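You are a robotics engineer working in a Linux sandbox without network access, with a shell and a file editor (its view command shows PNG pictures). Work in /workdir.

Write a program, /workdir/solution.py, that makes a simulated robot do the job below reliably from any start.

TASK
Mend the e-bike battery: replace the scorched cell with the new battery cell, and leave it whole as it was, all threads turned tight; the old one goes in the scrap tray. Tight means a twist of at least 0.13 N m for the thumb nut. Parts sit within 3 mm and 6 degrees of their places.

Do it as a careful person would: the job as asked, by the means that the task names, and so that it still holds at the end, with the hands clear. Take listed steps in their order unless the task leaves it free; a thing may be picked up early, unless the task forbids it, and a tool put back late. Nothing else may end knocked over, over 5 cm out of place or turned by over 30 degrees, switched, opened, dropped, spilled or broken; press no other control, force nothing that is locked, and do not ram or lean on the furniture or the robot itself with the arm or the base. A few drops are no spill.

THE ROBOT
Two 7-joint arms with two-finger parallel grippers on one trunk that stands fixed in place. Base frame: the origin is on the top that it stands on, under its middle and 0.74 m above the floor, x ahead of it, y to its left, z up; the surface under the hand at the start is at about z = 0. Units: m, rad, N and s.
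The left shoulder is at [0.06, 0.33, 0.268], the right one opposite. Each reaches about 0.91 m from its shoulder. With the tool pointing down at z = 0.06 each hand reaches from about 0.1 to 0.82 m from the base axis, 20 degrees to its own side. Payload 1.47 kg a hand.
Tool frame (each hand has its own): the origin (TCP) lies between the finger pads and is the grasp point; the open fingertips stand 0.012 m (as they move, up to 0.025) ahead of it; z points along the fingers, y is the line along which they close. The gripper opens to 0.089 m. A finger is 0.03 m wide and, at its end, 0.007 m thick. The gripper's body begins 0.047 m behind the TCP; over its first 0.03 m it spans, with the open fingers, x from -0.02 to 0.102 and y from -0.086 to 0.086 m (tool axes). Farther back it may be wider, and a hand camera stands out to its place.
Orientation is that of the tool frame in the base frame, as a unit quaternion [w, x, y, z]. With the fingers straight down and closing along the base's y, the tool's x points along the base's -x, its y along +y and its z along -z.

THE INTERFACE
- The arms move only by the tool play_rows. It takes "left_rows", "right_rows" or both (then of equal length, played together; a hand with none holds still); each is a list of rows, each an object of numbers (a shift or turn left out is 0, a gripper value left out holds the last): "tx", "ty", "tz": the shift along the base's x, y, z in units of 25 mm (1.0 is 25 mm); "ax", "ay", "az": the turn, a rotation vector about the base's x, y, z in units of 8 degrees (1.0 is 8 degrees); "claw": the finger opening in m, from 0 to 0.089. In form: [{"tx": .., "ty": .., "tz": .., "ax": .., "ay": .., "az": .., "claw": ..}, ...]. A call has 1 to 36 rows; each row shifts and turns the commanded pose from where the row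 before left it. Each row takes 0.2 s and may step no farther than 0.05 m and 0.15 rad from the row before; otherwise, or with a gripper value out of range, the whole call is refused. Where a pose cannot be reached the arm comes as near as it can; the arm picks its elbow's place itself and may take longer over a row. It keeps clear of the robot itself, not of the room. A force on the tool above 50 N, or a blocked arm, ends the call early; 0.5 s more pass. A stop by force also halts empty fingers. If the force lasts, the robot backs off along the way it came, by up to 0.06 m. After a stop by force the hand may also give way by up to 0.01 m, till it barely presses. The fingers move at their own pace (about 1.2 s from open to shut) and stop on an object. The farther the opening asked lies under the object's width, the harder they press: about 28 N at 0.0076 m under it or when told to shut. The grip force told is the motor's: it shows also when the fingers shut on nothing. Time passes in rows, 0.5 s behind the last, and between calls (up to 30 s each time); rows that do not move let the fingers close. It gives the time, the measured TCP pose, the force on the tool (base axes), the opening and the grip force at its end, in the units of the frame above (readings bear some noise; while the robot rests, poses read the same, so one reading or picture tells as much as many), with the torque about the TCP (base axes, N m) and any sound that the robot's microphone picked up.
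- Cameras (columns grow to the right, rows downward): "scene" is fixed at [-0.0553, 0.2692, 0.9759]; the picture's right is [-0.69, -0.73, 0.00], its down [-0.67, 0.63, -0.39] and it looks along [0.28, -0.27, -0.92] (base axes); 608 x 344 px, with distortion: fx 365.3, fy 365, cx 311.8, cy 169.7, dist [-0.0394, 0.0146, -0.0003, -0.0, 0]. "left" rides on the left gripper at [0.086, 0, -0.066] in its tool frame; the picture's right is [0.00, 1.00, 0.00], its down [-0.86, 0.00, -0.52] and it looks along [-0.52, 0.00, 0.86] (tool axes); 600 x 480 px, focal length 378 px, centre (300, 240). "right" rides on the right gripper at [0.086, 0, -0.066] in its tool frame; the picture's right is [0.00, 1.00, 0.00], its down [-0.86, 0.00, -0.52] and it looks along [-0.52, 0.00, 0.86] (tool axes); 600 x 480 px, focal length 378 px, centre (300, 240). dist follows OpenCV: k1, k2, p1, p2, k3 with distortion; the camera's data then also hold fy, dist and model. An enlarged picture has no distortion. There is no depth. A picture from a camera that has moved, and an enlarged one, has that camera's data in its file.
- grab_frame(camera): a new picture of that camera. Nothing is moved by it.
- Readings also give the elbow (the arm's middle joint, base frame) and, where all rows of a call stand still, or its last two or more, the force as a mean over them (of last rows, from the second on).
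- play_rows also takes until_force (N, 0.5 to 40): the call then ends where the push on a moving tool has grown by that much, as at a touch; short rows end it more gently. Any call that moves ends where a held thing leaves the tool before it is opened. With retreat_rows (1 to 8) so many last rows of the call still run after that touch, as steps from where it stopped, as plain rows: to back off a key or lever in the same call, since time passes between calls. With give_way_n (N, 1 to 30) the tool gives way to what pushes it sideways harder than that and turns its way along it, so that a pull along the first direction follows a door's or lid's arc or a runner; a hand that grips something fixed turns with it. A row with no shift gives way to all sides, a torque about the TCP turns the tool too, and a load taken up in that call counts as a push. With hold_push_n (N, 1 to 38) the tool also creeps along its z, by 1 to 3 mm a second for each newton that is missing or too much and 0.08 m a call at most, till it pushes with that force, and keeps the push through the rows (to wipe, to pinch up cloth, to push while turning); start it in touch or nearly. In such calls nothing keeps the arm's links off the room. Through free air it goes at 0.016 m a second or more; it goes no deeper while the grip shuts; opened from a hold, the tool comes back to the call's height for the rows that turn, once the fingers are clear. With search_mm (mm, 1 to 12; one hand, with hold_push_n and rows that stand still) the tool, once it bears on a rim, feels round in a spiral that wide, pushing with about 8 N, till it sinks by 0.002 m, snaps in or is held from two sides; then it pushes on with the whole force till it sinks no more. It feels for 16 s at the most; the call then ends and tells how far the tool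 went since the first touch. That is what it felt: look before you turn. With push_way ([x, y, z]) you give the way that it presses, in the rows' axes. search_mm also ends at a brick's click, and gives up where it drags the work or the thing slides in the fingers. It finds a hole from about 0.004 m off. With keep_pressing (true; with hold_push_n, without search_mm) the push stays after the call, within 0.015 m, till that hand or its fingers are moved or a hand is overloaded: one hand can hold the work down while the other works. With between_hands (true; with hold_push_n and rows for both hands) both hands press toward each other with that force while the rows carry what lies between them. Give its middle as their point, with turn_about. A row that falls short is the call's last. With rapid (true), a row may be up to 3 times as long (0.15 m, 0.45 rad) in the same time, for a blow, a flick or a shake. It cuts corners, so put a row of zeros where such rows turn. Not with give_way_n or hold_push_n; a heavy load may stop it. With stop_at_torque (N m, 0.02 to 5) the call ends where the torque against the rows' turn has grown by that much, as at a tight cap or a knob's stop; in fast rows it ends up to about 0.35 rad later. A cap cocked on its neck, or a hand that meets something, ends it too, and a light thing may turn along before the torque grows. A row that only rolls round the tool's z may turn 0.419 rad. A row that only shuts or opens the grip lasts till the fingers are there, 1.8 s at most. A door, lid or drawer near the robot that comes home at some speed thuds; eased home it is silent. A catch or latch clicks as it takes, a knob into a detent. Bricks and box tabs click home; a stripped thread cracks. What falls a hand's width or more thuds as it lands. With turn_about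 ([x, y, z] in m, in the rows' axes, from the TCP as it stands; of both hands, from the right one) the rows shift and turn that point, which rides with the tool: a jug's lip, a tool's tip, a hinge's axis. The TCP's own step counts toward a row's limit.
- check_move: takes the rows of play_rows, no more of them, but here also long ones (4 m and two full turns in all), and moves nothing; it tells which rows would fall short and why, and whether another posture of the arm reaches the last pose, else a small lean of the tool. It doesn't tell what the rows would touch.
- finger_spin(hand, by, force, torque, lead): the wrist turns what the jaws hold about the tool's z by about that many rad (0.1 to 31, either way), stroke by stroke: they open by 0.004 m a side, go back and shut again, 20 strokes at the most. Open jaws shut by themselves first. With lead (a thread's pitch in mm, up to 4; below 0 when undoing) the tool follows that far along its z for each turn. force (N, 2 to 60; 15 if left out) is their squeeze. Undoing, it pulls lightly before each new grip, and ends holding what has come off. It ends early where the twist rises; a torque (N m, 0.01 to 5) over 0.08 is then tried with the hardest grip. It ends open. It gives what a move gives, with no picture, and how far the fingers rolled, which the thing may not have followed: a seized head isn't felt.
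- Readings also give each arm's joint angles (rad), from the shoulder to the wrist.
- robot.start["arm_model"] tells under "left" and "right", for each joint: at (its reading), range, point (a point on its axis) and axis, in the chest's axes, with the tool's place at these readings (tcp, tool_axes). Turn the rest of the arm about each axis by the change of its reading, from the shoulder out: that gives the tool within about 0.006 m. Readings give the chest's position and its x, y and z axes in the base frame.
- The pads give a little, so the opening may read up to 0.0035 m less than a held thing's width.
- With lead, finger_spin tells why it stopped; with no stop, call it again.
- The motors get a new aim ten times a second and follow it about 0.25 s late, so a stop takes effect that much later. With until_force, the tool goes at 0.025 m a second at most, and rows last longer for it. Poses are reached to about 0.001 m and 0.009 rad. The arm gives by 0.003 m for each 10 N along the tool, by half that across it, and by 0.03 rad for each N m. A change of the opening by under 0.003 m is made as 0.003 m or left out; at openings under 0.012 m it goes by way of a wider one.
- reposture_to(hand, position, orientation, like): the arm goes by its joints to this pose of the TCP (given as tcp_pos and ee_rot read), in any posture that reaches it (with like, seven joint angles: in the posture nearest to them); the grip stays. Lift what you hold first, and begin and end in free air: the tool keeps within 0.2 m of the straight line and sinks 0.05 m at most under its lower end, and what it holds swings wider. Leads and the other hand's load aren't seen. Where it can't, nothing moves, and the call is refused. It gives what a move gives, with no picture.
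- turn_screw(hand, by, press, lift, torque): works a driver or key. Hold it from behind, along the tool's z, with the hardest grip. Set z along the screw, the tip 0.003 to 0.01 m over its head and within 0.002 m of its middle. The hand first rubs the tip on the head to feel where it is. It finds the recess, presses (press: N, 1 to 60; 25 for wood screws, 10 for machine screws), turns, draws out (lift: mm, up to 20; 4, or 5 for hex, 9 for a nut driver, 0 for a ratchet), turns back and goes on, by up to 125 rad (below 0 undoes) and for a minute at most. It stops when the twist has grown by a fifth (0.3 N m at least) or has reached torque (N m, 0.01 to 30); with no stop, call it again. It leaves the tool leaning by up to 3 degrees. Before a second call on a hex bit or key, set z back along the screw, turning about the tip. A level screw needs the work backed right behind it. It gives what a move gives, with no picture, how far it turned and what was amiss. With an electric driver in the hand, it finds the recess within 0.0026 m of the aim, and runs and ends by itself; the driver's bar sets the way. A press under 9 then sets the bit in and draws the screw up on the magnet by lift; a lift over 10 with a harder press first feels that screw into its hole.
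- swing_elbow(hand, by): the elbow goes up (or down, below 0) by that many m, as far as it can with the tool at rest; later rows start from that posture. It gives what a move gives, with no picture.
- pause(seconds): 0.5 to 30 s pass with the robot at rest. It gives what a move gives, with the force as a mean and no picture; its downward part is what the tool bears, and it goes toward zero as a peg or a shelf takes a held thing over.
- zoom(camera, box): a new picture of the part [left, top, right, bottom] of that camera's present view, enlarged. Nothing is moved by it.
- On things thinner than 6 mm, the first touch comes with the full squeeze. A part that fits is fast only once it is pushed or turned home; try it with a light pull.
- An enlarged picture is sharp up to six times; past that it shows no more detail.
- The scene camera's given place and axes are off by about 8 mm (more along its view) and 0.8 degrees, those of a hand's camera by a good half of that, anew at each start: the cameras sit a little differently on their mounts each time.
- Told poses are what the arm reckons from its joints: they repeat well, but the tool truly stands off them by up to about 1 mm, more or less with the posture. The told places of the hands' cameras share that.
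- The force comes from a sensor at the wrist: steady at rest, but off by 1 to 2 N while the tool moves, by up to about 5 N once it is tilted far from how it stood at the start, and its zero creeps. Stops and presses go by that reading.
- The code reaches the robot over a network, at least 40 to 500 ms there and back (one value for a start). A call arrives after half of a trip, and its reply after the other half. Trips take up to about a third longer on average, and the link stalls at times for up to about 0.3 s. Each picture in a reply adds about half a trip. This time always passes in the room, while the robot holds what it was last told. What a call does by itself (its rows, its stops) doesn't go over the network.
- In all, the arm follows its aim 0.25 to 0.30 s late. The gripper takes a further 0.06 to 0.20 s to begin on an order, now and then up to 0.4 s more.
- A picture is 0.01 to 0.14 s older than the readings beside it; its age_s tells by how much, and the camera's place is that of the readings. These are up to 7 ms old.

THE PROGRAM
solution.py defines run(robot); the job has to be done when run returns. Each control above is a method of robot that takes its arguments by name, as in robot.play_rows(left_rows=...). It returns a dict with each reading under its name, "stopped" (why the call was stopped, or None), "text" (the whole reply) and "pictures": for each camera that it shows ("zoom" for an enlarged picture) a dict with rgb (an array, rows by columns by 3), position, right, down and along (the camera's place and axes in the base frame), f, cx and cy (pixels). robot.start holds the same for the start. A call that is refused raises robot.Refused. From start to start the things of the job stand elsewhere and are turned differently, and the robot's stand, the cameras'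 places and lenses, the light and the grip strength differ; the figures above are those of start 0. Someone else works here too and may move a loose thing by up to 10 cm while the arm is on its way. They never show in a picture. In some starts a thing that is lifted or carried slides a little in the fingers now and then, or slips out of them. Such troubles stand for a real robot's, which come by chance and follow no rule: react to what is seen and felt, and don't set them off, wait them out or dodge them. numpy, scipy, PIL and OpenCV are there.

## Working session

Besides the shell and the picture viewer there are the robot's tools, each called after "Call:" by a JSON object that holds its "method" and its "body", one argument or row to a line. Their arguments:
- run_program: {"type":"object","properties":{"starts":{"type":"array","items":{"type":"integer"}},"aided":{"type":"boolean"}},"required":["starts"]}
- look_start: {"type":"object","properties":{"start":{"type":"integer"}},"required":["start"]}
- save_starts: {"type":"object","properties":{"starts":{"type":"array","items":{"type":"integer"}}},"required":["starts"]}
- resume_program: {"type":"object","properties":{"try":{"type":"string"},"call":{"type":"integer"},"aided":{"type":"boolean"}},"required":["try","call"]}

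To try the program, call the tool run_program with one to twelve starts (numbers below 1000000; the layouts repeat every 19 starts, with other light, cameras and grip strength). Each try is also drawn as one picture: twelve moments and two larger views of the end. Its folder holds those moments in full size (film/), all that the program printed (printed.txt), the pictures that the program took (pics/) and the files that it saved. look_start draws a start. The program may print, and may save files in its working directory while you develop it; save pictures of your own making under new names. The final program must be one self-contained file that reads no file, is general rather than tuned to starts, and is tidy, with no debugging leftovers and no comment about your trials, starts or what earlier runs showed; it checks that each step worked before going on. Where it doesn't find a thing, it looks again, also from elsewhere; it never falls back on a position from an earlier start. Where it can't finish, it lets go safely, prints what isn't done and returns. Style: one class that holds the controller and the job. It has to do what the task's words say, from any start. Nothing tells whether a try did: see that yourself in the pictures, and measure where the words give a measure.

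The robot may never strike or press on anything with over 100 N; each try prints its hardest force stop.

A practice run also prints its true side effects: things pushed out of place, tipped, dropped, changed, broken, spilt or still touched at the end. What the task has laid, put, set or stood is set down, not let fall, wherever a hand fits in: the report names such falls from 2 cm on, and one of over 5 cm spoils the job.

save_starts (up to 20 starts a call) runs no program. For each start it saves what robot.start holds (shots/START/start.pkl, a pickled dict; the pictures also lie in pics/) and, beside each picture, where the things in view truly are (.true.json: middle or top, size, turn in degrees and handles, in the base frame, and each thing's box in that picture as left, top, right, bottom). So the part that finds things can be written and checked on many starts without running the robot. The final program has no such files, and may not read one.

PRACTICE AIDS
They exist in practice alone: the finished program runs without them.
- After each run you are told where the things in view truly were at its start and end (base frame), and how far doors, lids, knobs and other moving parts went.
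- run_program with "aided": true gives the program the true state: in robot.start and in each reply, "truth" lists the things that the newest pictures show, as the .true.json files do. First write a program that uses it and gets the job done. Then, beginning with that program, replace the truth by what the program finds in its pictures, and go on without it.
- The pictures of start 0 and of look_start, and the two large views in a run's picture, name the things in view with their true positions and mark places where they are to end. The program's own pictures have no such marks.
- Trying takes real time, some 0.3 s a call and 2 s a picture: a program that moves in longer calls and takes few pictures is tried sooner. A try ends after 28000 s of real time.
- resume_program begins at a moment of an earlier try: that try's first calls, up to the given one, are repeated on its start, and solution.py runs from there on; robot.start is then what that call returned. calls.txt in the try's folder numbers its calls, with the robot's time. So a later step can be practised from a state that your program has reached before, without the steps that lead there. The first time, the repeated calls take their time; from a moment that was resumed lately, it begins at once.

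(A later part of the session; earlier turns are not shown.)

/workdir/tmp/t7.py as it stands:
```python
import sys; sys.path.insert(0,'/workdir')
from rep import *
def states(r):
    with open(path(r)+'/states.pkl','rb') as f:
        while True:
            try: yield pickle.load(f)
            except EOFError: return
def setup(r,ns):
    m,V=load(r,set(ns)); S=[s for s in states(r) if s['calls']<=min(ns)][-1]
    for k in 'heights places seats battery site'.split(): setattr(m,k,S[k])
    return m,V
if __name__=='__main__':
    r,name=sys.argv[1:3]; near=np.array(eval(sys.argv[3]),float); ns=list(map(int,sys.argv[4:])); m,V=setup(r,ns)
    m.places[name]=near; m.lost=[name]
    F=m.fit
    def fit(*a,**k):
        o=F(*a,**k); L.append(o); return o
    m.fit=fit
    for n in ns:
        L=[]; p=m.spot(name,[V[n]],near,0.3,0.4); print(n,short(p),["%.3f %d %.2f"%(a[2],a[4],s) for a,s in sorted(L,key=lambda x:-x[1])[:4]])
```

```bash
cd /workdir; cat src/d_plan.py
```

```text
    # ---- Finding things ----

    def on_battery(self, place, margin=0.0):
        along, across = (place[:2] - self.battery[:2]) @ axes(self.battery)[:2, :2]
        return abs(along) < 0.16 + margin and abs(across) < 0.028 + margin

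    def in_tray(self, place):
        tray = self.places.get('tray')
        return tray is not None and (np.abs((place - tray)[:3] @ axes(tray))[:2] < [0.05, 0.038]).all()

    def seated(self, name):
        """Whether a part is in its own place on the battery, or nearly."""
        place = self.places[name]
        seat = self.on_axis(*SEATS[name]) if name in SEATS else self.on_axis(CELL_SITES[self.site], CELL_HEIGHT)
        return apart(place, seat) < 0.008 and abs(place[2] - seat[2]) < 0.02 and abs(place[4]) < 10

    def rests(self, name, near, anywhere):
        """The ways in which a thing may lie around a place, each with a test of where that can be, and whether aloft."""
        length, _, height = THINGS[name]['size']
        twins = [place for other, place in self.places.items() if other != name and THINGS[other] is THINGS[name]]
        tops = self.tops([name, *(other for other in THINGS if THINGS[other]['round'])])
        tops[tops == THINGS['tray']['size'][2]] = TRAY_FLOOR

        def lies_at(level, place):
            under = tops[self.footprint(name if length > 0.2 else 'first stud', pose(place, place[3]))]
            borne = (under == level).any() if level else not (self.on_battery(place) or name != 'tray' and self.in_tray(place))
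            return borne and all(apart(place, twin) > 0.012 for twin in twins)

        if self.battery is None:
            yield pose((*near[:2], SEATS[name][1]), near[3]), lambda place: True, False
            return
        if name in self.places and name not in self.lost and near[2] > height / 2 + 0.003:
            yield near, lambda place: apart(place, near) < 0.02, True
        for level in np.unique(tops) if anywhere else [0]:
            yield pose((*near[:2], level + height / 2), near[3]), functools.partial(lies_at, level), level > 0
            if 'cell' in name:
                yield pose((*near[:2], level + length / 2), near[3], -90), functools.partial(lies_at, level), level > 0
        if name in SEATS and anywhere:
            seat = self.on_axis(*SEATS[name])
            yield pose((*near[:2], seat[2]), near[3]), lambda place: apart(place, seat) < 0.02, True

    def in_sight(self, name, place, views):
        """Whether nothing that is known to stand on the table hides a place from all of the views."""
        ground = self.ground((name, 'old cell'), 0)
        rays = (np.linspace(raised(place, THINGS[name]['size'][2] / 2)[:3], view['origin'], 80) for view in views)
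        return any((ground[map_cells(ray[:, :2])] < np.maximum(ray[:, 2], 0.035)).all() for ray in rays)

    def spot(self, name, views, near, radius, least=0.55):
        """The pose of a thing within a radius of a place, if the views show it there."""
        long, best = THINGS[name]['size'][0] > 0.2, (None, least)
        for rest, possible, aloft in self.rests(name, near, anywhere=radius > 0.2 and name in self.seats):
            starts = [start for start in self.candidates(name, views, rest, radius)
                      if possible(start) and (name not in self.places or self.in_sight(name, start, views))]
            fit = functools.partial(self.fit, name, views, with_ends=long, aloft=long and aloft)
            fits = [fit(start) for start in starts]
            for at, _ in fits[:3] if long and len(views) < 3 else ():
                along = [shifted(at, by * axes(at)[:, 0]) for by in np.arange(-0.1, 0.101, 0.005)]
                fits.append(fit(self.likeliest(name, views, along)))
            best = max([best, *((at, share - 0.08 * aloft) for at, share in fits)], key=lambda found: found[1])
            if best[1] > 0.85:
                break
        return best[0]

    def lookout(self, x, y, tilt):
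        return pose((x, y, SAFE_HEIGHT), bearing([x, y] - self.posts[self.hand]) - 180, tilt)

    def find(self, name):
        """Update a thing's place: from where the hand is, else from the lookouts of both hands."""
        near = self.places.get(name, pose((0.3, 0.05, 0)))
        place = self.cell_in_seat(name) if 'cell' in name and name in self.seats and self.on_battery(near) else None
        if place is None and name in self.places:
            place = self.spot(name, [self.look()], near, 0.3 if name in self.lost else 0.14)
        views, first = [], self.hand
        for hand in sorted(LENS_PLACE, key=lambda hand: hand != first) if place is None else ():
            self.work_with(hand)
            for x, y, tilt in sorted(LOOKOUTS[hand] + MORE_LOOKOUTS[hand], key=lambda spot: apart(near, spot)):
                if place is None and self.approach([[self.lookout(x, y, tilt)]]):
                    views.append(self.look())
                    place = self.spot(name, views[-2:], near, 0.3 if name in self.places and len(views) < 4 else 0.8, 0.4)
            if place is not None:
                break
        self.work_with(first)
        if place is None:
            raise RuntimeError(f'the {name} is nowhere to be seen')
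        self.places[name] = place
        self.heights[self.footprint(name, place, 0.03) & (self.heights == WALL)] = 0

    def survey(self):
        """Look the table over with both hands, map it and find the battery, the tray and the new cell."""
        shots = [self.snapshot(hand, self.robot.start['pictures'][hand]) for hand in LENS_PLACE]
        self.work_with('right')
        for hand in ('left', 'right'):
            self.work_with(hand)
            self.move(THINGS['cover']['opening'])
            for lookout in LOOKOUTS[hand]:
                self.move(self.lookout(*lookout), step=0.045, slack=0.1)
                shots.append(self.grab())
            self.calibrate([shot for shot in shots if shot['hand'] == hand])
        views = [self.develop(shot) for shot in shots]
        table = np.zeros(MAP_SHAPE, np.uint8)
        cv2.fillConvexPoly(table, cv2.convexHull(cv2.findNonZero((self.heights == 0).astype(np.uint8))), 1)
        self.heights[(table == 0) & ((self.grid[..., 0] > 0.56) | (np.abs(self.grid[..., 1]) > 0.57))] = WALL
        for post in ([0, 0], *self.posts.values()):
            around = np.linalg.norm(self.grid - post, axis=2) < 0.13
            self.heights[around] = np.minimum(self.heights[around], 0.03)
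        for name in ('cover', 'tray', 'new cell'):
            place = self.spot(name, views, pose((0.3, 0.05, 0), -90), 0.8, 0.2)
            if place is None:
                self.find(name)
            else:
                self.places[name] = place
            self.heights[self.footprint(name, self.places[name], 0.02)] = 0
            if name == 'cover':
                self.set_battery(self.places[name])

    def set_battery(self, middle):
        self.battery = pose((*middle[:2], 0), middle[3])
        self.places.update({name: self.on_axis(*seat) for name, seat in FIXTURES.items()})

    def on_axis(self, along, height):
        return pose(placed(np.array([along, 0, height]), self.battery), self.battery[3])

    def inspect_row(self):
        """Look at the open row from the side. Gives the view and how much of a colour each cell shows at a height."""
        self.work_with('right')
        views = [self.on_axis(0, 0.19) + pose(side * out * axes(self.battery)[:, 1], -90 * side)
                 for out in (0.05, 0.01) for side in (1, -1)]
        self.must(self.approach([view] for view in views), 'the cells cannot be looked at')
        view = self.look()
        side = np.sign((view['origin'] - self.battery[:3]) @ axes(self.battery)[:, 1])

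        def share(colour, low, high):
            patch = box([(-0.003, 0.003), (side * 0.0102, side * 0.0102), (low, high)], 0.001)
            points = placed(patch + CELL_SITES[:, None, None] * [1, 0, 0], self.battery)
            return self.sample(self.mask(view, colour), self.project(view, points)).mean(axis=1)

        return view, share

    def cell_in_seat(self, name):
        """The pose of a cell if it stands at the scorched one's site; its red end tells how deep it sits."""
        seat = pose((*self.seats[name][:2], CELL_HEIGHT), self.battery[3])
        view, share = self.inspect_row()
        sunk = self.sunk(view, seat)
        if sunk is None or share(THINGS[name]['colour'], 0.04, 0.054)[self.site] < 0.4:
            return None
        return raised(seat, -sunk)

    # ---- Keeping clear ----

    def footprint(self, name, place, margin=0.0):
        corners = placed(block(np.add(THINGS[name]['size'], 2 * margin)), place)
        cells = ((corners[:, :2] - MAP_CORNER) / MAP_STEP).round().astype(np.int32)[:, ::-1]
        return cv2.fillConvexPoly(np.zeros(MAP_SHAPE, np.uint8), cv2.convexHull(np.ascontiguousarray(cells)), 1) > 0

    def tops(self, ignore=()):
        """How high the known things reach, as a map."""
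        tops = [placed(block(THINGS[name]['size']), place)[:, 2].max().round(4) * self.footprint(name, place)
                for name, place in self.places.items() if name not in ignore]
        return np.max([np.zeros(MAP_SHAPE), *tops], axis=0)

    def ground(self, ignore=(), margin=2):
        """How high whatever stands on the table reaches, with a margin of some map cells all round."""
        heights = np.maximum(self.heights, self.tops(ignore))
        for post in ([0, 0], *self.posts.values()):
            heights[np.linalg.norm(self.grid - post, axis=2) < POST + 0.01 * margin] = CLUTTER_TOP
        return ndimage.maximum_filter(heights, 2 * margin + 1)

    def parts_on_battery(self):
        return tuple(name for name, place in self.places.items() if self.on_battery(place))

    def hull(self, width):
        """Points of the hand and of what it holds, in the tool frame."""
        points = [filled(sum(hand_boxes(width), []))]
        if self.held:
            thing = THINGS[self.held['name']]
            load = block(np.add(thing['size'], 0 if thing['round'] else [0.01, 0.01, 0]), 0.012)
            points.append((placed(load, self.load_pose()) - self.aim[:3]) @ tool_axes(self.aim))
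        return np.concatenate(points)

    @staticmethod
    def floor(tool, hull, ground):
        """How low the TCP can go at a pose."""
        points = hull @ tool_axes(tool).T
        return (ground[map_cells(points[:, :2] + tool[:2])] - points[:, 2]).max()

    def within_reach(self, tool, spare=0.0):
        """A rough test of whether the wrist is neither too near to the shoulder nor too far, nor fully wound."""
        wrist = backed(tool, WRIST)[:3] - [*self.posts[self.hand], SHOULDER]
        return (np.hypot(*wrist[:2]) > 0.2 + spare and np.linalg.norm(wrist) < 0.73 - spare
                and abs(wrap(tool[3] - self.radial_yaw(tool))) < 178 - 600 * spare)

    def clear(self, path, hull, ground):
        """Whether the hand stays in the arm's reach and above the ground along a path."""
        tools = path[:1] + [tool for leg in zip(path, path[1:]) for tool in self.between(*leg, 0.015, 8)]
        return all(self.within_reach(tool) and self.floor(tool, hull, ground) < tool[2] + 0.001 for tool in reversed(tools))

    def travel_costs(self, hull, ground, tilt):
        """For each yaw and each node of a coarse map, the cost of getting there by a short, low way within reach."""
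        nodes, rim = self.grid[::NODE, ::NODE], 70
        padded, tolls = np.pad(ground, rim, 'edge'), []
        for yaw in YAWS:
            tool = pose((0, 0, 0), yaw, tilt)
            points = hull @ tool_axes(tool).T
            points = points[np.argsort(points[:, 2])]
            cells, lowest = np.unique((points[:, :2] / MAP_STEP / 2).round().astype(int) * 2 + rim, axis=0, return_index=True)
            floor = np.zeros(nodes.shape[:2], np.float32)
            for (i, j), z in zip(cells, points[lowest, 2]):
                np.maximum(floor, padded[i:i + MAP_SHAPE[0]:NODE, j:j + MAP_SHAPE[1]:NODE] - z, out=floor)
            climb = (np.maximum(floor + points[0, 2] - (0 if self.held else 0.1), 0) / 0.05) ** 2
            wrists = nodes + backed(tool, WRIST)[:2]
            x, y = np.moveaxis(wrists - self.posts[self.hand], -1, 0)
            cramped = np.min([np.linalg.norm(wrists - post, axis=2) for post in self.posts.values()], axis=0) < 0.23
            stretch = np.hypot(np.hypot(x, y), floor + 0.03 + backed(tool, WRIST)[2] - SHOULDER)
            tolls.append(1 + climb + 0.3 * ndimage.maximum_filter(climb, 3) + 30 * cramped
                         + 30 * (stretch > 0.7) + 300 * (np.abs(yaw - bearing((x, y)) + 180) > 170))
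        tolls, costs = np.array(tolls, np.float32), np.full(np.shape(tolls), np.inf, np.float32)
        costs[node_at(self.aim)] = 0
        for _ in range(100):
            costs = np.minimum(costs, ndimage.minimum_filter(costs, 3) + tolls)
        return costs

    def cheapest_way(self, goal, costs):
        """The smoothed chain of poses that leads from the hand to a goal at the least cost."""
        chain, home = [np.array(node_at(goal))], node_at(self.aim)
        while 0 < costs[tuple(chain[-1])] < np.inf:
            around = (chain[-1] + box([(-1, 1)] * 3).astype(int)).clip(0, np.subtract(costs.shape, 1))
            chain.append(around[np.argmin(costs[tuple(around.T)] + 0.01 * np.linalg.norm(around - home, axis=1))])
        chain = ndimage.uniform_filter1d(np.array(chain[::-1], float), 3, axis=0, mode='nearest')
        tilts = np.linspace(self.aim[4], goal[4], len(chain))
        return [self.aim, *(pose((*(MAP_CORNER + NODE * MAP_STEP * node[1:]), 0), np.interp(node[0], range(len(YAWS)), YAWS), tilt)
                            for node, tilt in zip(chain[1:-1], tilts[1:])), goal]

    def headroom(self):
        """The gap to keep under the hand and its load; a tall load may slide down in the fingers."""
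        return 0.032 if self.held and THINGS[self.held['name']]['size'][2] > 0.05 else 0.015

    def lifted(self, corners, hull, ground):
        """Poses a row apart through the corners of a way. A load rises late and sinks early, so it is carried low.

        Where the way begins or ends close beside something tall, it passes that without a margin.
        """
        start, goal, legs = corners[0], corners[-1], np.diff(corners, axis=0)
        rows = np.maximum(np.linalg.norm(legs[:, :2], axis=1) / self.pace(), np.linalg.norm(legs[:, 3:], axis=1) / TURN)
        marks = np.r_[0, np.cumsum(rows + 1e-6)]
        samples = np.linspace(0, marks[-1], 2 * int(np.ceil(marks[-1])) + 1)
        tools = np.stack([np.interp(samples, marks, values) for values in np.transpose(corners)], 1)
        roomy, tight = (np.array([self.floor(tool, hull, heights) for tool in tools])
                        for heights in (ground, ndimage.minimum_filter(ground, 7)))
        beside = (roomy > tight + 0.1) & (roomy > 0.16)
        beside = np.logical_and.accumulate(beside) | np.logical_and.accumulate(beside[::-1])[::-1]
        low = np.array([self.floor(tool, hull, np.where(ground < 0.12, ground, 0)) for tool in tools])
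        needs = ndimage.maximum_filter1d(np.where(beside, np.maximum(tight, low), roomy) + self.headroom(), 5)
        if not self.held:
            needs = np.maximum(needs, np.linspace(start[2], goal[2], len(needs))).clip(TRAVEL_HEIGHT * (apart(start, goal) > 0.02))
        needs[[0, -1]] = np.maximum(needs[[0, -1]], [start[2], goal[2]])
        tools[:, 2] = np.minimum(np.maximum.accumulate(needs), np.maximum.accumulate(needs[::-1])[::-1])
        return [*tools[::2], goal]

    def routes(self, goal, hull, ground, costs):
        """Ways from the hand's pose to a goal. The straight one comes first unless it has to climb."""
        straight = self.lifted([self.aim, goal], hull, ground)
        level = max(tool[2] for tool in straight) < max(straight[0][2], straight[-2][2]) + 0.03
        if level:
            yield straight
        yield self.lifted(self.cheapest_way(goal, costs((self.aim[4] + goal[4]) // 10 * 5)), hull, ground)
        if not level:
            yield straight

    def reachable(self, path):
        """The robot's own word on a path: True, False, or None if its last pose is beyond the arm altogether."""
        rows = next(rows for rows in (self.rows(path, 0.05 * k, 20 * k) for k in range(1, 20)) if len(rows) <= 36)
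        text = self.call('check_move', **{self.hand + '_rows': rows})['text']
        return None if 'no clear posture' in text else 'fall short' not in text

    def clear_works(self, works, ignore, opening):
        """Those of the works, lists of poses, along which the hand touches nothing; the tightest come last.

        The things named in ignore are no obstacle to the fingers, which are taken to be at the given opening.
        """
        hull, body, tight = self.hull(opening), filled(hand_boxes(0)[1]), []
        grounds = [(self.ground(ignore, margin), self.ground((), margin)) for margin in (0, 1)]

        def fits(work, some, whole):
            return self.clear(work, hull, some) and self.clear(work, body, whole) and self.clear(work[:1], hull, whole)

        for work in works:
            work = [shifted(tool, yaw=self.unwound(work[0])[3] - work[0][3]) for tool in work]
            if fits(work, *grounds[1]):
                yield work
            else:
                tight.append(work)
        yield from (work for work in tight if fits(work, *grounds[0]))

    def approach(self, works, ignore=(), opening=None):
        """Go to the start of the first work that is clear and in reach, and give that work.

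        On the way, the hand keeps above any place that the tray or the new cell may have been moved to.
        """
        if any(apart(self.aim, post) < 0.2 for post in self.posts.values()):
            self.make_room()
        hull, ground = self.hull(self.sensed('grip_width')), self.ground()
        wary = np.max([ground] + [THINGS[name]['size'][2] * self.footprint(name, place, 0.1) for name, place
                                  in self.places.items() if name in ('tray', 'new cell') and name not in ignore], axis=0)
        costs = functools.lru_cache(lambda tilt: self.travel_costs(hull, wary, tilt))
        for work in self.clear_works(works, ignore, opening or self.sensed('grip_width')):
            for way in self.routes(work[0], hull, wary, costs):
                path = way[:-2:len(way) // 16 + 1] + way[-2:] + work[1:]
                verdict = self.reachable(path)
                if verdict is not None and self.ease_elbow(path):
                    verdict = self.reachable(path)
                if verdict:
                    self.move(way[0], None, *way[1:-1], None, way[-1])
                    return work
                if verdict is None:
                    break
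        return None

    def make_room(self):
        """If the arm is hemmed in and cannot rise, shift it sideways to where it can."""
        hull, ground = self.hull(self.sensed('grip_width')), self.ground((), 0)
        for step in sorted(box([(-0.06, 0.06), (-0.06, 0.06), (0, 0)], 0.03), key=np.linalg.norm):
            aside = shifted(self.aim, step)
            if (not step.any() or self.clear([self.aim, aside], hull, ground)) and self.reachable([aside, raised(aside, 0.05)]):
                self.move(aside, slack=0.1)
                return

    def free_places(self, name, tilt=0.0):
        """Places on the table to set a thing down at, best first: roomy, away from loose things and not far off."""
        thing, ground = THINGS[name], self.ground()
        length, width, height = np.ptp(placed(block(thing['size']), pose((0, 0, 0), 0, tilt)), axis=0)
        if 'nut' in name and self.on_battery(self.places['bar']):
            for lane in itertools.islice(self.free_places('bar'), 1):
                ground = np.maximum(ground, 0.01 * self.footprint('bar', lane, 0.02))
        loose = np.any([self.footprint(*entry) for entry in self.places.items() if not self.on_battery(entry[1])], axis=0)
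        for end in {'new cell', 'tray'} & set(self.places):
            loose[map_cells(np.linspace(self.places[end][:2], self.battery[:2], 50))] = True
        room, leeway, sky = (ndimage.distance_transform_edt(free) * MAP_STEP for free in (ground == 0, ~loose, ground < 0.12))
        merit = ramp(room - width / 2, 0, 0.06) + 0.6 * ramp(leeway, 0, 0.15) + 0.5 * ramp(sky, 0.03, 0.16)
        merit[room < width / 2 + 0.015] = -np.inf
        spots = self.grid[::2, ::2].reshape(-1, 2)
        spots = spots[(np.abs(np.linalg.norm(spots - self.posts['right'], axis=1) - 0.45) < 0.16) & (spots[:, 0] > 0.1)
                      & (np.linalg.norm(spots - self.posts['left'], axis=1) > 0.23)]
        yaws = self.battery[3] + np.arange(-180, 180, 15)
        spines = np.linspace(-0.5, 0.5, 15)[:, None] * (length - width) * [[axes(pose((0, 0, 0), yaw))[:2, 0]] for yaw in yaws]
        wrists = spots[:, None] - self.posts[self.hand] + [
            backed(self.tool_for(pose((0, 0, 0), yaw, tilt)), WRIST)[:2] for yaw in yaws]
        wound = np.abs(wrap(yaws - self.held['twist'] - bearing(np.moveaxis(wrists, -1, 0)) + 180))
        askew = wound if thing['round'] else np.abs(yaws - self.battery[3])
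        worth = (merit[map_cells(spots[:, None, None] + spines)].min(axis=2) - 9 * ramp(wound, 110, 170) - askew / 400
                 - 9 * ramp(np.abs(np.linalg.norm(wrists, axis=2) - 0.45), 0.17, 0.23)
                 - 0.75 * sum(np.linalg.norm(spots - end[:2], axis=1) for end in (self.battery, self.aim))[:, None])
        hull, tried = filled(sum(hand_boxes(thing['opening']), [])), [self.load_pose()] if tilt else []

        def can_be_taken(grip):
            work = [self.unwound(backed(grip, 0.08)), self.unwound(grip)]
            return (all(self.within_reach(tool, 0.03) for tool in work) and self.clear(work, hull, ground)
                    and (not tilt or self.reachable(work)))

        for index in np.argsort(-worth, axis=None)[:(worth > -3).sum()]:
            place = pose((*spots[index // len(yaws)], height / 2), yaws[index % len(yaws)], tilt)
            grips = self.lying_grips(place, *LYING_GRIPS[0][:2]) if tilt else [[raised(place, thing['rise'] + thing['behind'])]]
            if all(apart(place, other) > 0.04 or abs(wrap(place[3] - other[3])) > 40 for other in tried) and any(
                    can_be_taken(grip) for grip, in grips):
                tried.append(place)
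                yield place
```

```bash
cd /workdir; cat src/e_handle.py
```

```text
    # ---- Handling ----

    @staticmethod
    def must(outcome, trouble):
        if outcome is None or outcome is False:
            raise RuntimeError(trouble)
        return outcome

    def upright_grips(self, name, tilts=(0,), asides=(0,)):
        """Grips on a thing that stands; aside draws the pads off its middle, to keep them from what is behind it.

        A loose round thing is gripped twice, crosswise, where there is room; that centres it.
        """
        thing, place = THINGS[name], self.places[name]
        any_side = 'nut' in name or 'cell' in name and not self.seated(name)
        yaws = self.radial_yaw(place) + np.array(sorted(range(-165, 180, 15), key=abs)) if any_side else (
            place[3] + np.array([0, 180]))
        for aside, tilt in itertools.product(asides, tilts):
            for twist, yaw in itertools.product((90, -90, 0) if any_side and not tilt and not aside else (0,), yaws):
                facing = pose(place, yaw, place[4] * np.cos(np.radians(yaw - place[3])))
                point = pose(placed(np.array([aside if tilt > 0 else -aside, 0, thing['rise']]), facing), yaw, tilt)
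                grip = backed(point, thing['behind']) if thing['rise'] else raised(
                    point, finger_depth(0, tilt) - finger_depth(0, 0) + thing['behind'])
                yield [shifted(grip, yaw=-twist / 2), shifted(grip, yaw=twist / 2)] if twist else [grip]

    @staticmethod
    def lying_grips(place, ways, points):
        """Grips on a lying cell at points in its own frame, with the fingers just clear of the table."""
        place = pose(place, place[3] + 180 * (place[4] > 0), -90)
        for (turn, tilt), point in itertools.product(ways, points):
            height = place[2] - 0.0055 + finger_depth(CELL['size'][2 if turn % 180 else 1], tilt)
            yield [pose((*placed(np.array(point), place)[:2], height), place[3] + turn, tilt)]

    def grip_works(self, name, choices):
        """Ways to take a thing: a viewpoint, a nearer one, the grips, the lift and the way out."""
        for grips in choices:
            first, last = grips[0], grips[-1]
            if any(apart(first, old) < 0.01 and abs(wrap(first[3] - old[3])) + abs(first[4] - old[4]) < 20 for old in self.spent):
                continue
            leaning = last[4] and not self.seated(name)
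            lift = raised(last, 0.008 if leaning else 0.022)
            out = backed(lift, 0.05 if leaning else 0.01 * (THINGS[name]['size'][2] > 0.05))
            if THINGS[name]['round']:
                yield [backed(first, 0.08), backed(first, 0.04), *grips, lift, out]
                continue
            for up, ahead in ((0.11, 0.11), (0.16, 0.05), (0.2, 0)):
                yield [shifted(raised(first, up), ahead * axes(first)[:, 0]), raised(first, 0.11), *grips, lift, out]

    def sight(self, name, grips):
        """Come up to a thing for one of the grips, looking twice on the way. Gives the work, aimed anew."""
        steady = False
        for _ in range(5):
            before = self.places[name]
            ignore = self.parts_on_battery() if self.seated(name) else (name, 'tray')[:1 + self.in_tray(before)]
            work = self.approach(self.grip_works(name, grips()), ignore)
            if work is None or 'cell' in name and self.seated(name):
                return work
            viewpoint = self.aim
            if not steady:
                self.find(name)
            change = self.places[name] - before
            self.must(bool(abs(change[4]) < 45), f'the {name} does not lie as it did')
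            change[3:] *= [bool(before[4]) or not THINGS[name]['round'], 0]
            work = [tool + change for tool in work]
            moved, left = np.abs(change[:3]).max() > 0.005 or abs(change[3]) > 2.5, apart(self.aim, viewpoint) > 0.01
            steady = left and not moved
            if moved or left or not self.reachable(work[1:]):
                continue
            self.move(work[1])
            place, share = self.fit(name, [self.look()], self.places[name])
            if share > 0.4 and apart(place, self.places[name]) < 0.006:
                return work
        raise RuntimeError(f'the {name} does not stay in sight')

    def squeeze(self, name):
        """Shut the fingers on a thing, and give way to it if it is fixed. Tells whether it is a nut on its rim."""
        widths = THINGS[name]['size'][1:] if abs(self.places[name][4]) > 45 or 'nut' in name else THINGS[name]['size'][1]
        self.move(0.0)
        self.must(bool(np.abs(self.sensed('grip_width') - widths).min() < 0.004), f'the fingers missed the {name}')
        if self.seated(name):
            across = self.aim_axes[:, 1]
            self.move(shifted(self.aim, across * ((self.grab()['tcp'] - self.aim[:3]) @ across)))
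        return 'nut' in name and self.sensed('grip_width') < 0.017

    def hold(self, name, opening, on_rim=False):
        """Note how the thing that the fingers are shut on sits in the hand. A twist means a grip by its ends."""
        place = self.places.pop(name)
        turn = wrap(place[3] - self.aim[3])
        twist = 90 * np.sign(turn) if abs(place[4]) > 45 and abs(abs(turn) - 90) < 45 else 0
        flipped = abs(turn) > 90 and not twist
        self.held = dict(name=name, offset=(place[:3] - self.aim[:3]) @ self.aim_axes * [1, 0, 1], twist=twist,
                         tilt=self.aim[4] - (-place[4] if flipped else place[4]), opening=opening,
                         width=float(self.sensed('grip_width')), on_rim=on_rim)
        if flipped and name in self.seats and not THINGS[name]['round']:
            self.seats[name] = shifted(self.seats[name], yaw=180)

    def measure_load(self):
        """Look how the held thing sits in the hand; it may have slid."""
        name, view, place = self.held['name'], self.look(), self.load_pose()
        if name == 'cover':
            self.must(bool(abs(self.sag(view, place) - 0.002) < 0.006), 'the cover has slid in the fingers')
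        elif name == 'bar':
            place, share = self.fit(name, [view], place, in_hand=True)
            self.must(bool(share > 0.5), f'the {name} sits askew in the hand')
        elif name == 'new cell':
            place = raised(place, -max((self.sunk(view, place) or 0) - 0.001, 0))
        self.held.update(offset=(place[:3] - self.aim[:3]) @ self.aim_axes * [1, 0, 1], tilt=self.aim[4] - place[4])

    def pick(self, name, grips, opening):
        """Take a thing and lift it a little. Tells whether the working hand found a way to it."""
        self.get_set(opening)
        work = self.sight(name, grips)
        if work is None:
            return False
        _, _, first, *second, lift, out = work
        seated = self.seated(name)
        self.spent += [first] * (not seated)
        self.move(backed(first, 0.036))
        self.must(self.move(first, step=0.005, until_force=4), f'the fingers met something on the way to the {name}')
        on_rim = self.squeeze(name)
        for grip in second:
            self.move(opening, grip, turn=20)
            if self.squeeze(name):
                self.move(opening, first, turn=20)
                self.squeeze(name)
                on_rim, lift, out = True, pose(lift, first[3]), pose(out, first[3])
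            self.places[name][:2] = self.aim[:2]
            if not on_rim:
                self.fallen.discard(name)
        self.hold(name, opening, on_rim)
        if seated and name not in self.seats:
            self.measure_load()
            self.seats[name] = self.load_pose()
        self.must(self.move(raised(self.aim, lift[2] - first[2]), step=0.005, until_force=38), f'the {name} is stuck')
        self.move(self.aim + out - lift, step=0.02)
        self.spent = []
        return True

    def fetch(self, name, tilt=0.0):
        """Take a thing with whichever hand and grip get at it, the plainest first."""
        thing = THINGS[name]
        if abs(self.places[name][4]) > 45:
            styles = [(lambda style=style: self.lying_grips(self.places[name], *style), opening)
                      for *style, opening in LYING_GRIPS]
        else:
            most, asides = (15, (0,)) if self.seated(name) else (thing['lean'], thing['asides'])
            tilts = dict.fromkeys(lean for lean in (tilt, 0, -15, 15, 30, -30, 45, -45) if abs(lean) <= most)
            grips = functools.partial(self.upright_grips, name, tilts, asides)
            styles = [(grips, thing['opening']), (grips, thing['size'][1] + 0.01)]
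        for hand, style in itertools.product(('right', 'left'), styles):
            self.work_with(hand)
            if self.pick(name, *style):
                return
        self.spent = []
        raise RuntimeError(f'there is no way to the {name}')

    def let_go(self):
        """Open the fingers where they are and draw back."""
        name, opening = self.held['name'], self.held['opening']
        self.places[name], self.held = self.load_pose(), None
        self.places[name][4] = 90 * round(self.places[name][4] / 90) * ('cell' in name)
        self.move(opening)
        self.move(backed(self.aim, 0.08 if THINGS[name]['round'] else 0.11), slack=0.05)

    def put(self, places, ignore=()):
        """Set the held thing down at the first of the places that the hand gets to. Tells whether there was one."""
        goals = (self.tool_for(place) for place in places)
        hover = self.headroom() + (0.025 if ignore else 0.005)
        works = ([raised(goal, hover), goal, backed(goal, 0.08), goal] for goal in goals)
        work = self.approach(works, ignore, self.held['opening'])
        if work is None:
            return False
        if self.touch_down(work[1]) > 0.003:
            self.touch_down(work[1], 8)
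        self.let_go()
        return True

    def put_aside(self):
        """Set the held thing down on the table: upright, or a cell that was taken lying once more on its side."""
        name, lean = self.held['name'], self.held['tilt']
        tilts = [0] if -50 < lean < 95 and not self.held['twist'] else []
        if abs(lean) > 25:
            tilts.append(-90 * np.sign(lean))
        self.must(any(self.put(itertools.islice(self.free_places(name, tilt), 80)) for tilt in tilts),
                  f'there is no room for the {name}')
        self.find(name)

    def tip_over(self, quarters):
        """Turn the held nut over by quarter turns; for each it is set down with the hand leaning far back."""
        name, lean = self.held['name'], TIPPED - self.held['tilt']
        places = (pose((*place[:2], 0.016), self.radial_yaw(place) + off, lean)
                  for place in itertools.islice(self.free_places(name), 40) for off in (90, -90, 120, -120, 60, -60))
        self.must(self.put(places), f'there is no room to turn the {name} over')
        yaw = self.aim[3]
        self.find(name)
        if quarters > 1 and self.pick(name, lambda: [[pose(raised(self.places[name], NUT['behind']), yaw)]], NUT['opening']):
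            self.tip_over(quarters - 1)

    def seat(self, works, slack):
        """Lower the held part into its seat, feeling round for it if it stands higher than slack.

        Gives the work that was used, or None if the hand found no way to the seat.
        """
        name = self.held['name']
        work = self.approach(works, self.parts_on_battery(), self.held['opening'])
        if work is None:
            return None
        self.measure_load()
        goal = self.tool_for(pose(self.seats[name], work[0][3]))
        self.move(pose((*goal[:2], self.aim[2]), *goal[3:]))
        if self.touch_down(goal) > slack and self.touch_down(goal, 6) > slack:
            self.feel_for_hole()
            if self.aim[2] - goal[2] > slack or apart(self.aim, goal) > 0.006:
                self.move(pose((*self.aim[:2], work[0][2]), *self.aim[3:]), step=0.01)
                self.fallen.add(name)
                raise RuntimeError(f'the {name} does not go into its seat')
        return work

    def press_home(self):
        """Push the held cover down till it snaps in."""
        self.move(raised(self.aim, -0.03), step=0.003, slack=1, until_force=33)
        self.follow()
        self.must('snap' in self.reading['text'] or bool(self.load_pose()[2] < self.seats['cover'][2] + 0.0013),
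                  'the cover does not snap in')

    def over_seat(self, yaw=None):
        """The poses of the hand with the held part just clear of the battery, and in its seat."""
        name = self.held['name']
        seat = self.seats[name] if yaw is None else pose(self.seats[name], yaw)
        goal = self.tool_for(seat)
        bottom = (0.078 if 'cell' in name else 0.099) + self.headroom()
        return [raised(goal, bottom - seat[2] + THINGS[name]['size'][2] / 2), goal]

    # ---- The thumb nuts ----

    def stroke_works(self, place):
        """Ways to turn a nut: down to it at one end of a range of yaws, round to the other end, and up again."""
        grip = pose(raised(place, NUT['behind']), self.radial_yaw(place))
        for span, off in itertools.product((180, 120, 90, 60), sorted(range(-135, 136, 15), key=abs)):
            high, low = shifted(grip, yaw=off + span / 2), shifted(grip, yaw=off - span / 2)
            yield [raised(high, 0.03), high, low, raised(low, 0.03)]

    def stroke(self, start, end, **guard):
        """Take a new grip on a nut at one pose and turn it to another. Tells whether the turn ran to its end."""
        self.aim[2] += (self.sensed('tcp_pos')[2] - self.aim[2]) / 3
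        self.move(0.028, pose(start, self.aim[3]), start, None, 0.0, *([] if guard else [end]), turn=23)
        self.must(bool(self.sensed('grip_width') > 0.017), 'the fingers missed the nut')
        return not guard or self.move(end, **guard)

    def unscrew(self, name):
        """Turn a nut off its stud and end holding it."""
        self.work_with('right')
        self.get_set(NUT['opening'])
        _, high, low, _ = self.must(self.approach(self.stroke_works(self.places[name]), self.parts_on_battery()),
                                    f'there is no way to the {name}')
        self.look()
        self.move(pose((*self.places[name][:2], self.aim[2]), high[3]))
        self.must(self.move(pose((*self.aim[:2], high[2]), high[3]), step=0.005, until_force=4),
                  f'the fingers met something on the way to the {name}')
        self.squeeze(name)
        self.move(0.03, pose(self.aim, max(high[3] - 90, low[3])), turn=23)
        self.squeeze(name)
        loosened, self.seats[name] = name in self.seats, pose((*self.aim[:2], SEATS[name][1]))
        span, grip = high[3] - low[3], pose((*self.aim[:2], high[2]), low[3])
        rise = THREAD_PITCH * span / 360
        for count in range(int(2 * THREAD_LENGTH / rise)):
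            self.stroke(raised(grip, count * rise), shifted(grip, (0, 0, (count + 1) * rise), span))
            if (loosened or count * rise > 0.85 * THREAD_LENGTH) and self.comes_off():
                self.places[name] = raised(self.aim, -NUT['behind'])
                self.hold(name, NUT['opening'])
                self.move(raised(self.aim, 0.02), step=0.005)
                return
        raise RuntimeError(f'the {name} does not come off')

    def comes_off(self):
        """Pull lightly at the gripped nut and tell whether it follows."""
        start, height, force = self.aim.copy(), self.sensed('tcp_pos')[2], self.sensed('force')[2]
        self.move(raised(start, 0.004), None, None, slack=0.01)
        if self.sensed('tcp_pos')[2] - height > 0.0025 and self.sensed('force')[2] - force > -2.5:
            return True
        self.move(start)
        return False

    def screw_on(self, name):
        """Set the held nut on its stud, run it down and turn it tight. Tells whether it was done.

        A nut that is upside down finds no thread and drops over the stud; it is lifted off and turned over.
        """
        work = self.seat(self.stroke_works(self.seats[name]), THREAD_LENGTH + 0.0025)
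        if work is None:
            return False
        if self.load_pose()[2] < self.seats[name][2] + 0.002:
            self.move(raised(self.aim, 0.025), step=0.005)
            self.tip_over(2)
            return False
        self.places[name], self.held = self.seats[name], None
        self.run_down(name, *work[1:3], self.aim[2] - 0.0008)
        return True

    def run_down(self, name, high, low, height):
        span, seated = high[3] - low[3], high[2]
        fall, torques = THREAD_PITCH * span / 360, [0.24, 0.24, 0.21, 0.18]
        for _ in range(int(2 * THREAD_LENGTH / fall)):
            start, end = raised(high, height - seated), raised(low, max(height - fall - seated, 0))
            height = end[2]
            if self.stroke(start, end, turn=23, stop_at_torque=0.1):
                continue
            if not self.stroke(pose(end, high[3]), pose(end, high[3] - 60), turn=1.7, stop_at_torque=torques[0]):
                self.move(NUT['opening'], high, raised(high, 0.03), turn=15)
                return
            torques = torques[1:] or torques
        raise RuntimeError(f'the {name} does not get tight')
```

```bash
cd /workdir; cat src/f_job.py src/z_dev.py
```

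```text
    # ---- The job ----

    def take_off(self, name):
        """Take the cover, a nut or the bar off the battery and set it down on the table."""
        if name not in self.places:
            self.places[name] = self.on_axis(*SEATS[name])
        if self.on_battery(self.places[name], 0.03) or self.in_tray(self.places[name]):
            if 'nut' in name and self.seated(name):
                self.unscrew(name)
            else:
                self.fetch(name)
            self.put_aside()

    def open_cover(self):
        self.take_off('cover')
        self.set_battery(self.seats['cover'])
        self.places.update({name: self.on_axis(*SEATS[name]) for name in ('bar', 'first nut', 'second nut')})

    def grip_suits(self):
        """Whether the held thing can go to its place as it is gripped; a nut must be known to lie flat."""
        name, tool = self.held['name'], self.tool_for(np.zeros(5))
        lean, aside = {'cover': (5, 0.01), 'bar': (30, 0.1), 'old cell': (180, 0.1), 'new cell': (20, 0.004)}.get(name, (5, 0.002))
        unsure = 'nut' in name and name in self.fallen
        return abs(tool[4]) < lean and np.hypot(*tool[:2]) < aside and not self.held['twist'] and not unsure

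    def bring(self, name, deliver, tilt=0.0):
        """Take a thing and deliver it. Till the grip suits that, set it down on the table and take it anew."""
        for _ in range(4):
            self.fetch(name, tilt)
            if self.held['on_rim']:
                self.tip_over(1)
            elif self.grip_suits() and deliver():
                return
            if self.held:
                self.put_aside()
        raise RuntimeError(f'the {name} cannot be brought to its place')

    def find_old_cell(self):
        first, second = self.seats['first nut'], self.seats['second nut']
        self.set_battery(pose((first + second) / 2, bearing(first - second)))
        share = self.inspect_row()[1]
        green, brown = share('green', 0.036, 0.054), share('brown', 0.036, 0.054)
        self.site = np.argmax(brown - green)
        self.must(bool(green[self.site] < 0.4), 'no cell looks scorched')
        self.must(bool(share('red', 0.066, 0.073)[self.site] > 0.4), 'the new cell would have to go in upside down')
        self.places['old cell'] = self.on_axis(CELL_SITES[self.site], CELL_HEIGHT)

    def scrap_old_cell(self):
        self.find_tray()
        fell, self.fallen = 'old cell' in self.fallen, self.fallen - {'old cell'}
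        if fell or not self.in_tray(self.places['old cell']):
            spare = apart(self.places['tray'], self.posts['right']) + 0.02 - 0.235
            tilt = 0 if spare > 0 else np.degrees(np.arcsin(max(spare / WRIST, -0.5))) - 3
            self.bring('old cell', lambda: self.put(self.tray_places(), ('tray',)), tilt)
            before = self.places['tray']
            self.find_tray()
            if apart(before, self.places['tray']) > 0.012:
                self.find('old cell')
                self.must(bool(self.in_tray(self.places['old cell'])), 'the tray was moved')

    def find_tray(self):
        self.work_with('right')
        self.move(WIDE)
        tray = self.places['tray']
        away = pose((*(tray[:2] - self.posts['right']), 0)) / apart(tray, self.posts['right'])
        self.approach([pose((*(tray + out * away)[:2], 0.2), self.radial_yaw(tray) + off, tilt)]
                      for out, tilt, off in itertools.product((0, 0.06, 0.12), (0, -15), (0, 45, -45)))
        self.find('tray')

    def tray_places(self):
        """Places in the tray for the held cell: upright, or lying if that is how it was taken."""
        tray, lean, (width, _, length) = self.places['tray'], self.held['tilt'], CELL['size']
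        if abs(lean) > 58:
            return [pose((*tray[:2], TRAY_FLOOR + width / 2), tray[3] + flip, -90 * np.sign(lean)) for flip in (0, 180)]
        away = (tray[:2] - self.posts['right']) / apart(tray, self.posts['right'])
        return [pose((*(tray[:2] + out * away), TRAY_FLOOR + length / 2), self.radial_yaw(tray) + off)
                for out in (0, 0.012, 0.022) for off in sorted(range(-180, 180, 30), key=abs)]

    def fit_new_cell(self):
        name = 'new cell'
        self.seats[name] = self.seats['old cell']
        if not self.seated(name) or self.places[name][2] > CELL_HEIGHT + 0.007:
            self.bring(name, lambda: self.seat((self.over_seat(self.battery[3] + flip) for flip in (0, 180)), 0.008))
            self.let_go()
        self.find(name)
        self.must(bool(self.seated(name) and self.places[name][2] < CELL_HEIGHT + 0.007),
                  'the new cell is not in its seat')

    def put_on(self, name):
        if 'nut' in name:
            self.bring(name, lambda: self.screw_on(name))
            return
        self.bring(name, lambda: self.seat([self.over_seat()], 0.0045 if name == 'cover' else 0.003))
        if name == 'cover':
            self.press_home()
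        self.let_go()

    def recover(self):
        """After a setback: set down what is held, or open the fingers and draw back. Look for what was lost."""
        if self.held:
            self.put_aside()
        else:
            self.move(min(max(0.04, float(self.sensed('grip_width')) + 0.01), WIDE), slack=0.1)
            self.move(backed(self.aim, np.clip(0.16 - self.aim[2], 0, 0.08)), slack=0.1)
        while self.lost:
            self.find(self.lost[-1])
            self.lost.pop()

    def give_up(self):
        """Let go safely: at a free place or, failing that, on whatever is under the hand."""
        if self.held and self.attempt(self.put_aside, 1) and self.held:
            self.move(raised(self.aim, -self.aim[2]), step=0.005, slack=1, until_force=5)
            self.let_go()
        self.stand_ready()

    def attempt(self, step, tries=8):
        """Do a step, recovering from setbacks. Gives the last trouble if it does not work."""
        last = None
        for _ in range(tries):
            try:
                if last:
                    self.recover()
                step()
                return None
            except RuntimeError as trouble:
                last = trouble
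        return last

    def run(self):
        steps = [('look the table over', self.survey), ('take the cover off', self.open_cover),
                 *((f'take the {name} off', lambda name=name: self.take_off(name))
                   for name in ('first nut', 'second nut', 'bar')),
                 ('find the scorched cell', self.find_old_cell),
                 ('put the scorched cell in the scrap tray', self.scrap_old_cell),
                 ('fit the new cell', self.fit_new_cell),
                 *((f'put the {name} back on', lambda name=name: self.put_on(name))
                   for name in ('bar', 'second nut', 'first nut', 'cover'))]
        for done, (title, step) in enumerate(steps):
            trouble = self.attempt(step)
            if trouble:
                self.attempt(self.give_up, 2)
                print(f'Stopped because {trouble}. Not done:', '; '.join(title for title, _ in steps[done:]))
                return
        self.attempt(self.stand_ready, 2)
        print('The battery is mended.')


def run(robot):
    BatteryMender(robot).run()


# ======== development only ========
import pickle, sys, time, traceback
np.set_printoptions(precision=4, suppress=True, linewidth=220)


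INJECT = 0.3


class Recorder:
    def __init__(self, robot, out):
        self._r, self._o, self.start, self.Refused = robot, out, robot.start, robot.Refused
        pickle.dump(robot.start, out); out.flush()

    def __getattr__(self, name):
        def f(**a):
            try:
                r = getattr(self._r, name)(**a)
            except self._r.Refused as e:
                pickle.dump((name, a, str(e)), self._o); self._o.flush(); raise
            pickle.dump((name, a, dict(r)), self._o); self._o.flush()
            return r
        return f


def short(v):
    if isinstance(v, np.ndarray): return np.array2string(v, precision=4, suppress_small=True, separator=' ', max_line_width=999).replace('  ', ' ')
    if isinstance(v, dict) and 'rgb' in v: return '<view %s>' % v.get('n')
    if isinstance(v, list) and len(v) > 2 and isinstance(v[0], dict): return '<%d views>' % len(v)
    if isinstance(v, (list, tuple)): return '[' + ', '.join(short(x) for x in v[:6]) + (', ..]' if len(v) > 6 else ']')
    if isinstance(v, (float, np.floating)): return '%.4g' % v
    if callable(v) or hasattr(v, '__next__'): return '~'
    return str(v)[:200]


class Dev(BatteryMender):
    depth, calls, pics, truth = 0, 0, 0, {}

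    def __init__(self, robot, log='log.txt'):
        self.log = open(log, 'w'); self.t0 = time.time(); self.drops = 0
        self.dice = np.random.default_rng(int(robot.start['pictures']['scene']['rgb'].sum()) if 'scene' in robot.start.get('pictures', {}) else 0)
        super().__init__(robot)

    def say(self, *a):
        print('%4d %6.1f ' % (self.calls, self.reading['time_s']) + ' ' * self.depth + ' '.join(map(str, a)), file=self.log, flush=True)

    def call(self, control, **a):
        self.calls += 1
        r = super().call(control, **a)
        if control == 'check_move':
            if 'every row' not in r['text']: self.say('check:', r['text'][:230].replace('\n', ' '))
        elif control != 'grab_frame':
            h = self.hand; extra = [l for l in r['text'].split('\n') if l and not l.startswith(('left_', 'right_', 'chest', 'head', 'time_s', 'stops so', 'right joints', 'left joints'))]
            self.say(control[:4], len(a.get(h + '_rows', ())), {k: v for k, v in a.items() if k not in (h + '_rows', 'hand', 'orientation')} or '', 'aim', short(self.aim), 'at', r[h + '_tcp_pos'], 'w', r[h + '_grip_width'], 'g', r[h + '_grip_force'], 'F', r[h + '_force'], 'J', str(np.round(r[h + '_joint angles'], 1).tolist()).replace(' ', ''), '!! ' + ' | '.join(extra)[:260] if extra else '')
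        elif r.get('truth'):
            for t in r['truth']:
                if 'centre' in t and self.truth.get(t['name']) != (t['centre'], t.get('yaw'), t.get('tilt')):
                    self.truth[t['name']] = (t['centre'], t.get('yaw'), t.get('tilt'))
                    if not self.held: self.say('TRUTH', t['name'], *self.truth[t['name']])
        return r

    step, skip = -1, 0

    def dump(self):
        keys = 'heights places seats lost fallen spent battery site lens_error table_tone hand aim aim_axes held calls step'.split()
        with open('states.pkl' if self.log.name == 'log.txt' else '/dev/null', 'ab') as f: pickle.dump({k: getattr(self, k) for k in keys}, f)

    def attempt(self, step, *a):
        if a: return super().attempt(step, *a)
        self.step += 1
        if self.step < self.skip: return None
        self.dump()
        return super().attempt(step, *a)

    def move(self, *path, **k):
        if INJECT and self.held and not k and len(path) > 4 and self.dice.random() < INJECT and self.drops < 4:
            self.drops += 1
            rows = self.rows(path, self.pace(), TURN); n = int(self.dice.integers(0, len(rows) - 2))
            self.say('INJECT', self.held['name'], n, 'of', len(rows))
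            rows = rows[:n + 4]; rows[n] = dict(rows[n], claw=min(self.held['width'] + 0.01, WIDE))
            for first in range(0, len(rows), 36): self.call('play_rows', **{self.hand + '_rows': rows[first:first + 36]})
            self.call('play_rows', **{self.hand + '_rows': [{'claw': 0.0}]}); self.follow(); self.check_load()
            raise RuntimeError('injected, but still held')
        return super().move(*path, **k)

    def grab(self):
        v = super().grab(); v['n'] = self.calls; return v


def traced(name, brief=False):
    def f(self, *a, **k):
        if name in ('recover', 'seat', 'put_aside'): self.dump()
        if not brief: self.say('>', name, *map(short, a), *('%s=%s' % (x, short(y)) for x, y in k.items()))
        self.depth += 1; t = time.process_time()
        try:
            r = getattr(BatteryMender, name)(self, *a, **k)
        except RuntimeError as e:
            self.depth -= 1; self.say('<', name, 'RAISED', e); raise
        self.depth -= 1
        if brief or r is not None: self.say('<', name, *(map(short, a) if brief else ()), '=', short(r), '(%.1fs)' % (time.process_time() - t) if time.process_time() - t > 0.5 else '')
        return r
    setattr(Dev, name, f)


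for _n in 'survey find pick put seat unscrew screw_on take_off put_on scrap_old_cell fit_new_cell work_with recover let_go approach inspect_row measure_load fetch find_old_cell cell_in_seat put_aside tip_over give_up'.split():
    if hasattr(BatteryMender, _n): traced(_n)
for _n in 'fit spot touch_down comes_off sunk sag'.split():
    traced(_n, True)


def run(robot):
    m = Dev(Recorder(robot, open('rec.pkl', 'wb')))
    try:
        m.run()
    except Exception:
        traceback.print_exc(file=m.log); print('CRASH', traceback.format_exc()[-100:])
    m.say('END real %.0f s' % (time.time() - m.t0), 'lens', short(m.lens_error['right'])); m.log.flush()
```

```bash
cd /workdir; cat tmp/m2.py; cat mock.py | head -150; cat tmp/q5.sh
```

```text
"""m2.py run:call[:name=x,y,z,yaw,tilt] ...: go on with the mock from a recorded state"""
import sys; sys.path.insert(0,'/workdir'); sys.path.insert(0,'/workdir/tmp')
from mock import *
from t7 import states
for a in sys.argv[1:]:
    r,n,*more=a.split(':'); s=[s for s in states(r) if s['calls']<=int(n)][-1]; step=s.pop('step'); s.pop('calls')
    s['posts']={h:np.array(next(records(r))['arm_model'][h]['point'][0][:2]) for h in LENS_PLACE}
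    m=Mock(s,True); m.lost=[]; k=[0]
    for e in more: name,v=e.split('='); m.places[name]=np.array(eval(v),float)
    if m.held: m.w=m.held['width']; m.held.setdefault('on_rim',False)
    def attempt(f,tries=1):
        k[0]+=1
        if k[0]==step+1:
            try:
                if m.held: m.put_aside()
                f()
            except RuntimeError as e: print('   FAILED',e)
    m.attempt=attempt; t=time.time(); print('==',a); m.run(); print('%.0fs'%(time.time()-t))
"""planner-only stand-in: perfect sight and touch, recorded maps"""
import sys; sys.path.insert(0,'/workdir')
from rep import *
import copy
def state(run):
    f='/workdir/tmp/state_%s.pkl'%os.path.basename(path(run))
    if not os.path.exists(f):
        m=Dev(Replay(run),'/workdir/tmp/log.txt'); m.survey()
        pickle.dump({k:getattr(m,k) for k in('heights','places','battery','posts','aim','aim_axes','hand')},open(f,'wb'))
    return pickle.load(open(f,'rb'))
class Mock(BatteryMender):
    def __init__(s,st,verbose=False):
        class R: start={'arm_model':{h:{'point':[st['posts'][h]]} for h in LENS_PLACE}}
        super().__init__(R); s.__dict__.update(copy.deepcopy(st)); s.w=.089; s.reading={'text':'snap'}; s.v=verbose; s.trail=[]; s.events=[]
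    def sensed(s,what): return np.array({'grip_width':s.w,'joint angles':np.zeros(7),'tcp_pos':s.aim[:3],'force':np.zeros(3)}[what])
    def move(s,*path,**k):
        for g in path:
            if isinstance(g,np.ndarray): s.aim,s.aim_axes=g.copy(),tool_axes(g); s.trail.append((g,s.held and s.held['name']))
            elif g is not None: s.w=g or 0.02
        return not k.get('stop_at_torque')
    def follow(s,view=None): pass
    def look(s): return None
    def reachable(s,path): return all(abs(t[3]-s.radial_yaw(t))<172 for t in path) and all(np.hypot(*(backed(t,WRIST)[:2]-s.posts[s.hand]))>.215 and min(np.hypot(*(backed(t,d)[:2]-p)) for d in(.1,.2,.27) for p in([0,0],*s.posts.values()))>.115 and min(apart(t,p) for p in s.posts.values())>.104 for t in path)
    def reposture(s,tool,joints): s.aim=tool; s.aim_axes=tool_axes(s.aim)
    def ease_elbow(s,path): return False
    def work_with(s,hand):
        if hand!=s.hand: s.stand_ready(); s.hand=hand; s.reposture(pose((*(s.posts[hand]+[.32,0]),.38),-180),0)
    def find(s,name):
        p=s.places[name]
        if p[4]>45: s.places[name]=pose(p,p[3]+180,-90)
    def fit(s,name,views,at,**k): return at,1
    def measure_load(s): pass
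    def squeeze(s,name):
        s.w=THINGS[name]['size'][1]; return False
    def touch_down(s,goal,force=3): s.move(raised(goal,.004*('nut' in s.held['name'] and goal[2]>.1))); return 0
    def comes_off(s): return True
    def press_home(s): pass
    def inspect_row(s):
        s.work_with('right')
        views=[s.on_axis(0,0.19)+pose(side*out*axes(s.battery)[:,1],-90*side) for out in(.05,.01) for side in(1,-1)]
        s.must(s.approach([v] for v in views),'no view'); e=np.eye(10)[4]
        return None,lambda c,a,b: {'green':1-e,'brown':e,'red':e}[c]
    def hold(s,name,opening,*a):
        super().hold(name,opening,*a); s.events.append(('take',name,s.hand[0],s.aim.round(3).tolist()))
        if s.v: print(*s.events[-1])
    def let_go(s):
        s.events.append(('put',s.held['name'],s.aim.round(3).tolist()))
        if s.v: print('   ',*s.events[-1])
        super().let_go()
    def attempt(s,step,tries=1):
        try: step()
        except RuntimeError as e: return e
RUNS={}
for d in sorted(glob.glob('/workdir/runs/02[3-9]_start*')+glob.glob('/workdir/runs/0[3-9]?_start*')):
    if os.path.exists(d+'/rec.pkl') or os.path.exists('/workdir/tmp/state_%s.pkl'%os.path.basename(d)): RUNS.setdefault(int(d.split('start')[1])%19,d)
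if __name__=='__main__':
    for k in (map(int,sys.argv[2:]) if sys.argv[2:] else sorted(RUNS)):
        m=Mock(state(RUNS[k]),sys.argv[1]=='v'); t=time.time(); m.survey=lambda:None; print('layout',k,end=' ')
        m.run(); print('   ',[e[2:] for e in m.events if e[:2]==('take','new cell')],'%.0fs'%(time.time()-t))
cd /workdir
(python tmp/q5.py a 0 1 2 3 4 5 > tmp/m1.txt 2>&1 &  python tmp/q5.py b 6 7 8 9 10 12 > tmp/m2.txt 2>&1; wait); cat tmp/m1.txt tmp/m2.txt | sed 's/the new cell//g' | cut -c1-250; python -c "
import cv2,numpy as np
cv2.imwrite('tmp/a.png',np.vstack([cv2.imread('tmp/a.png'),cv2.imread('tmp/b.png')]))"
```

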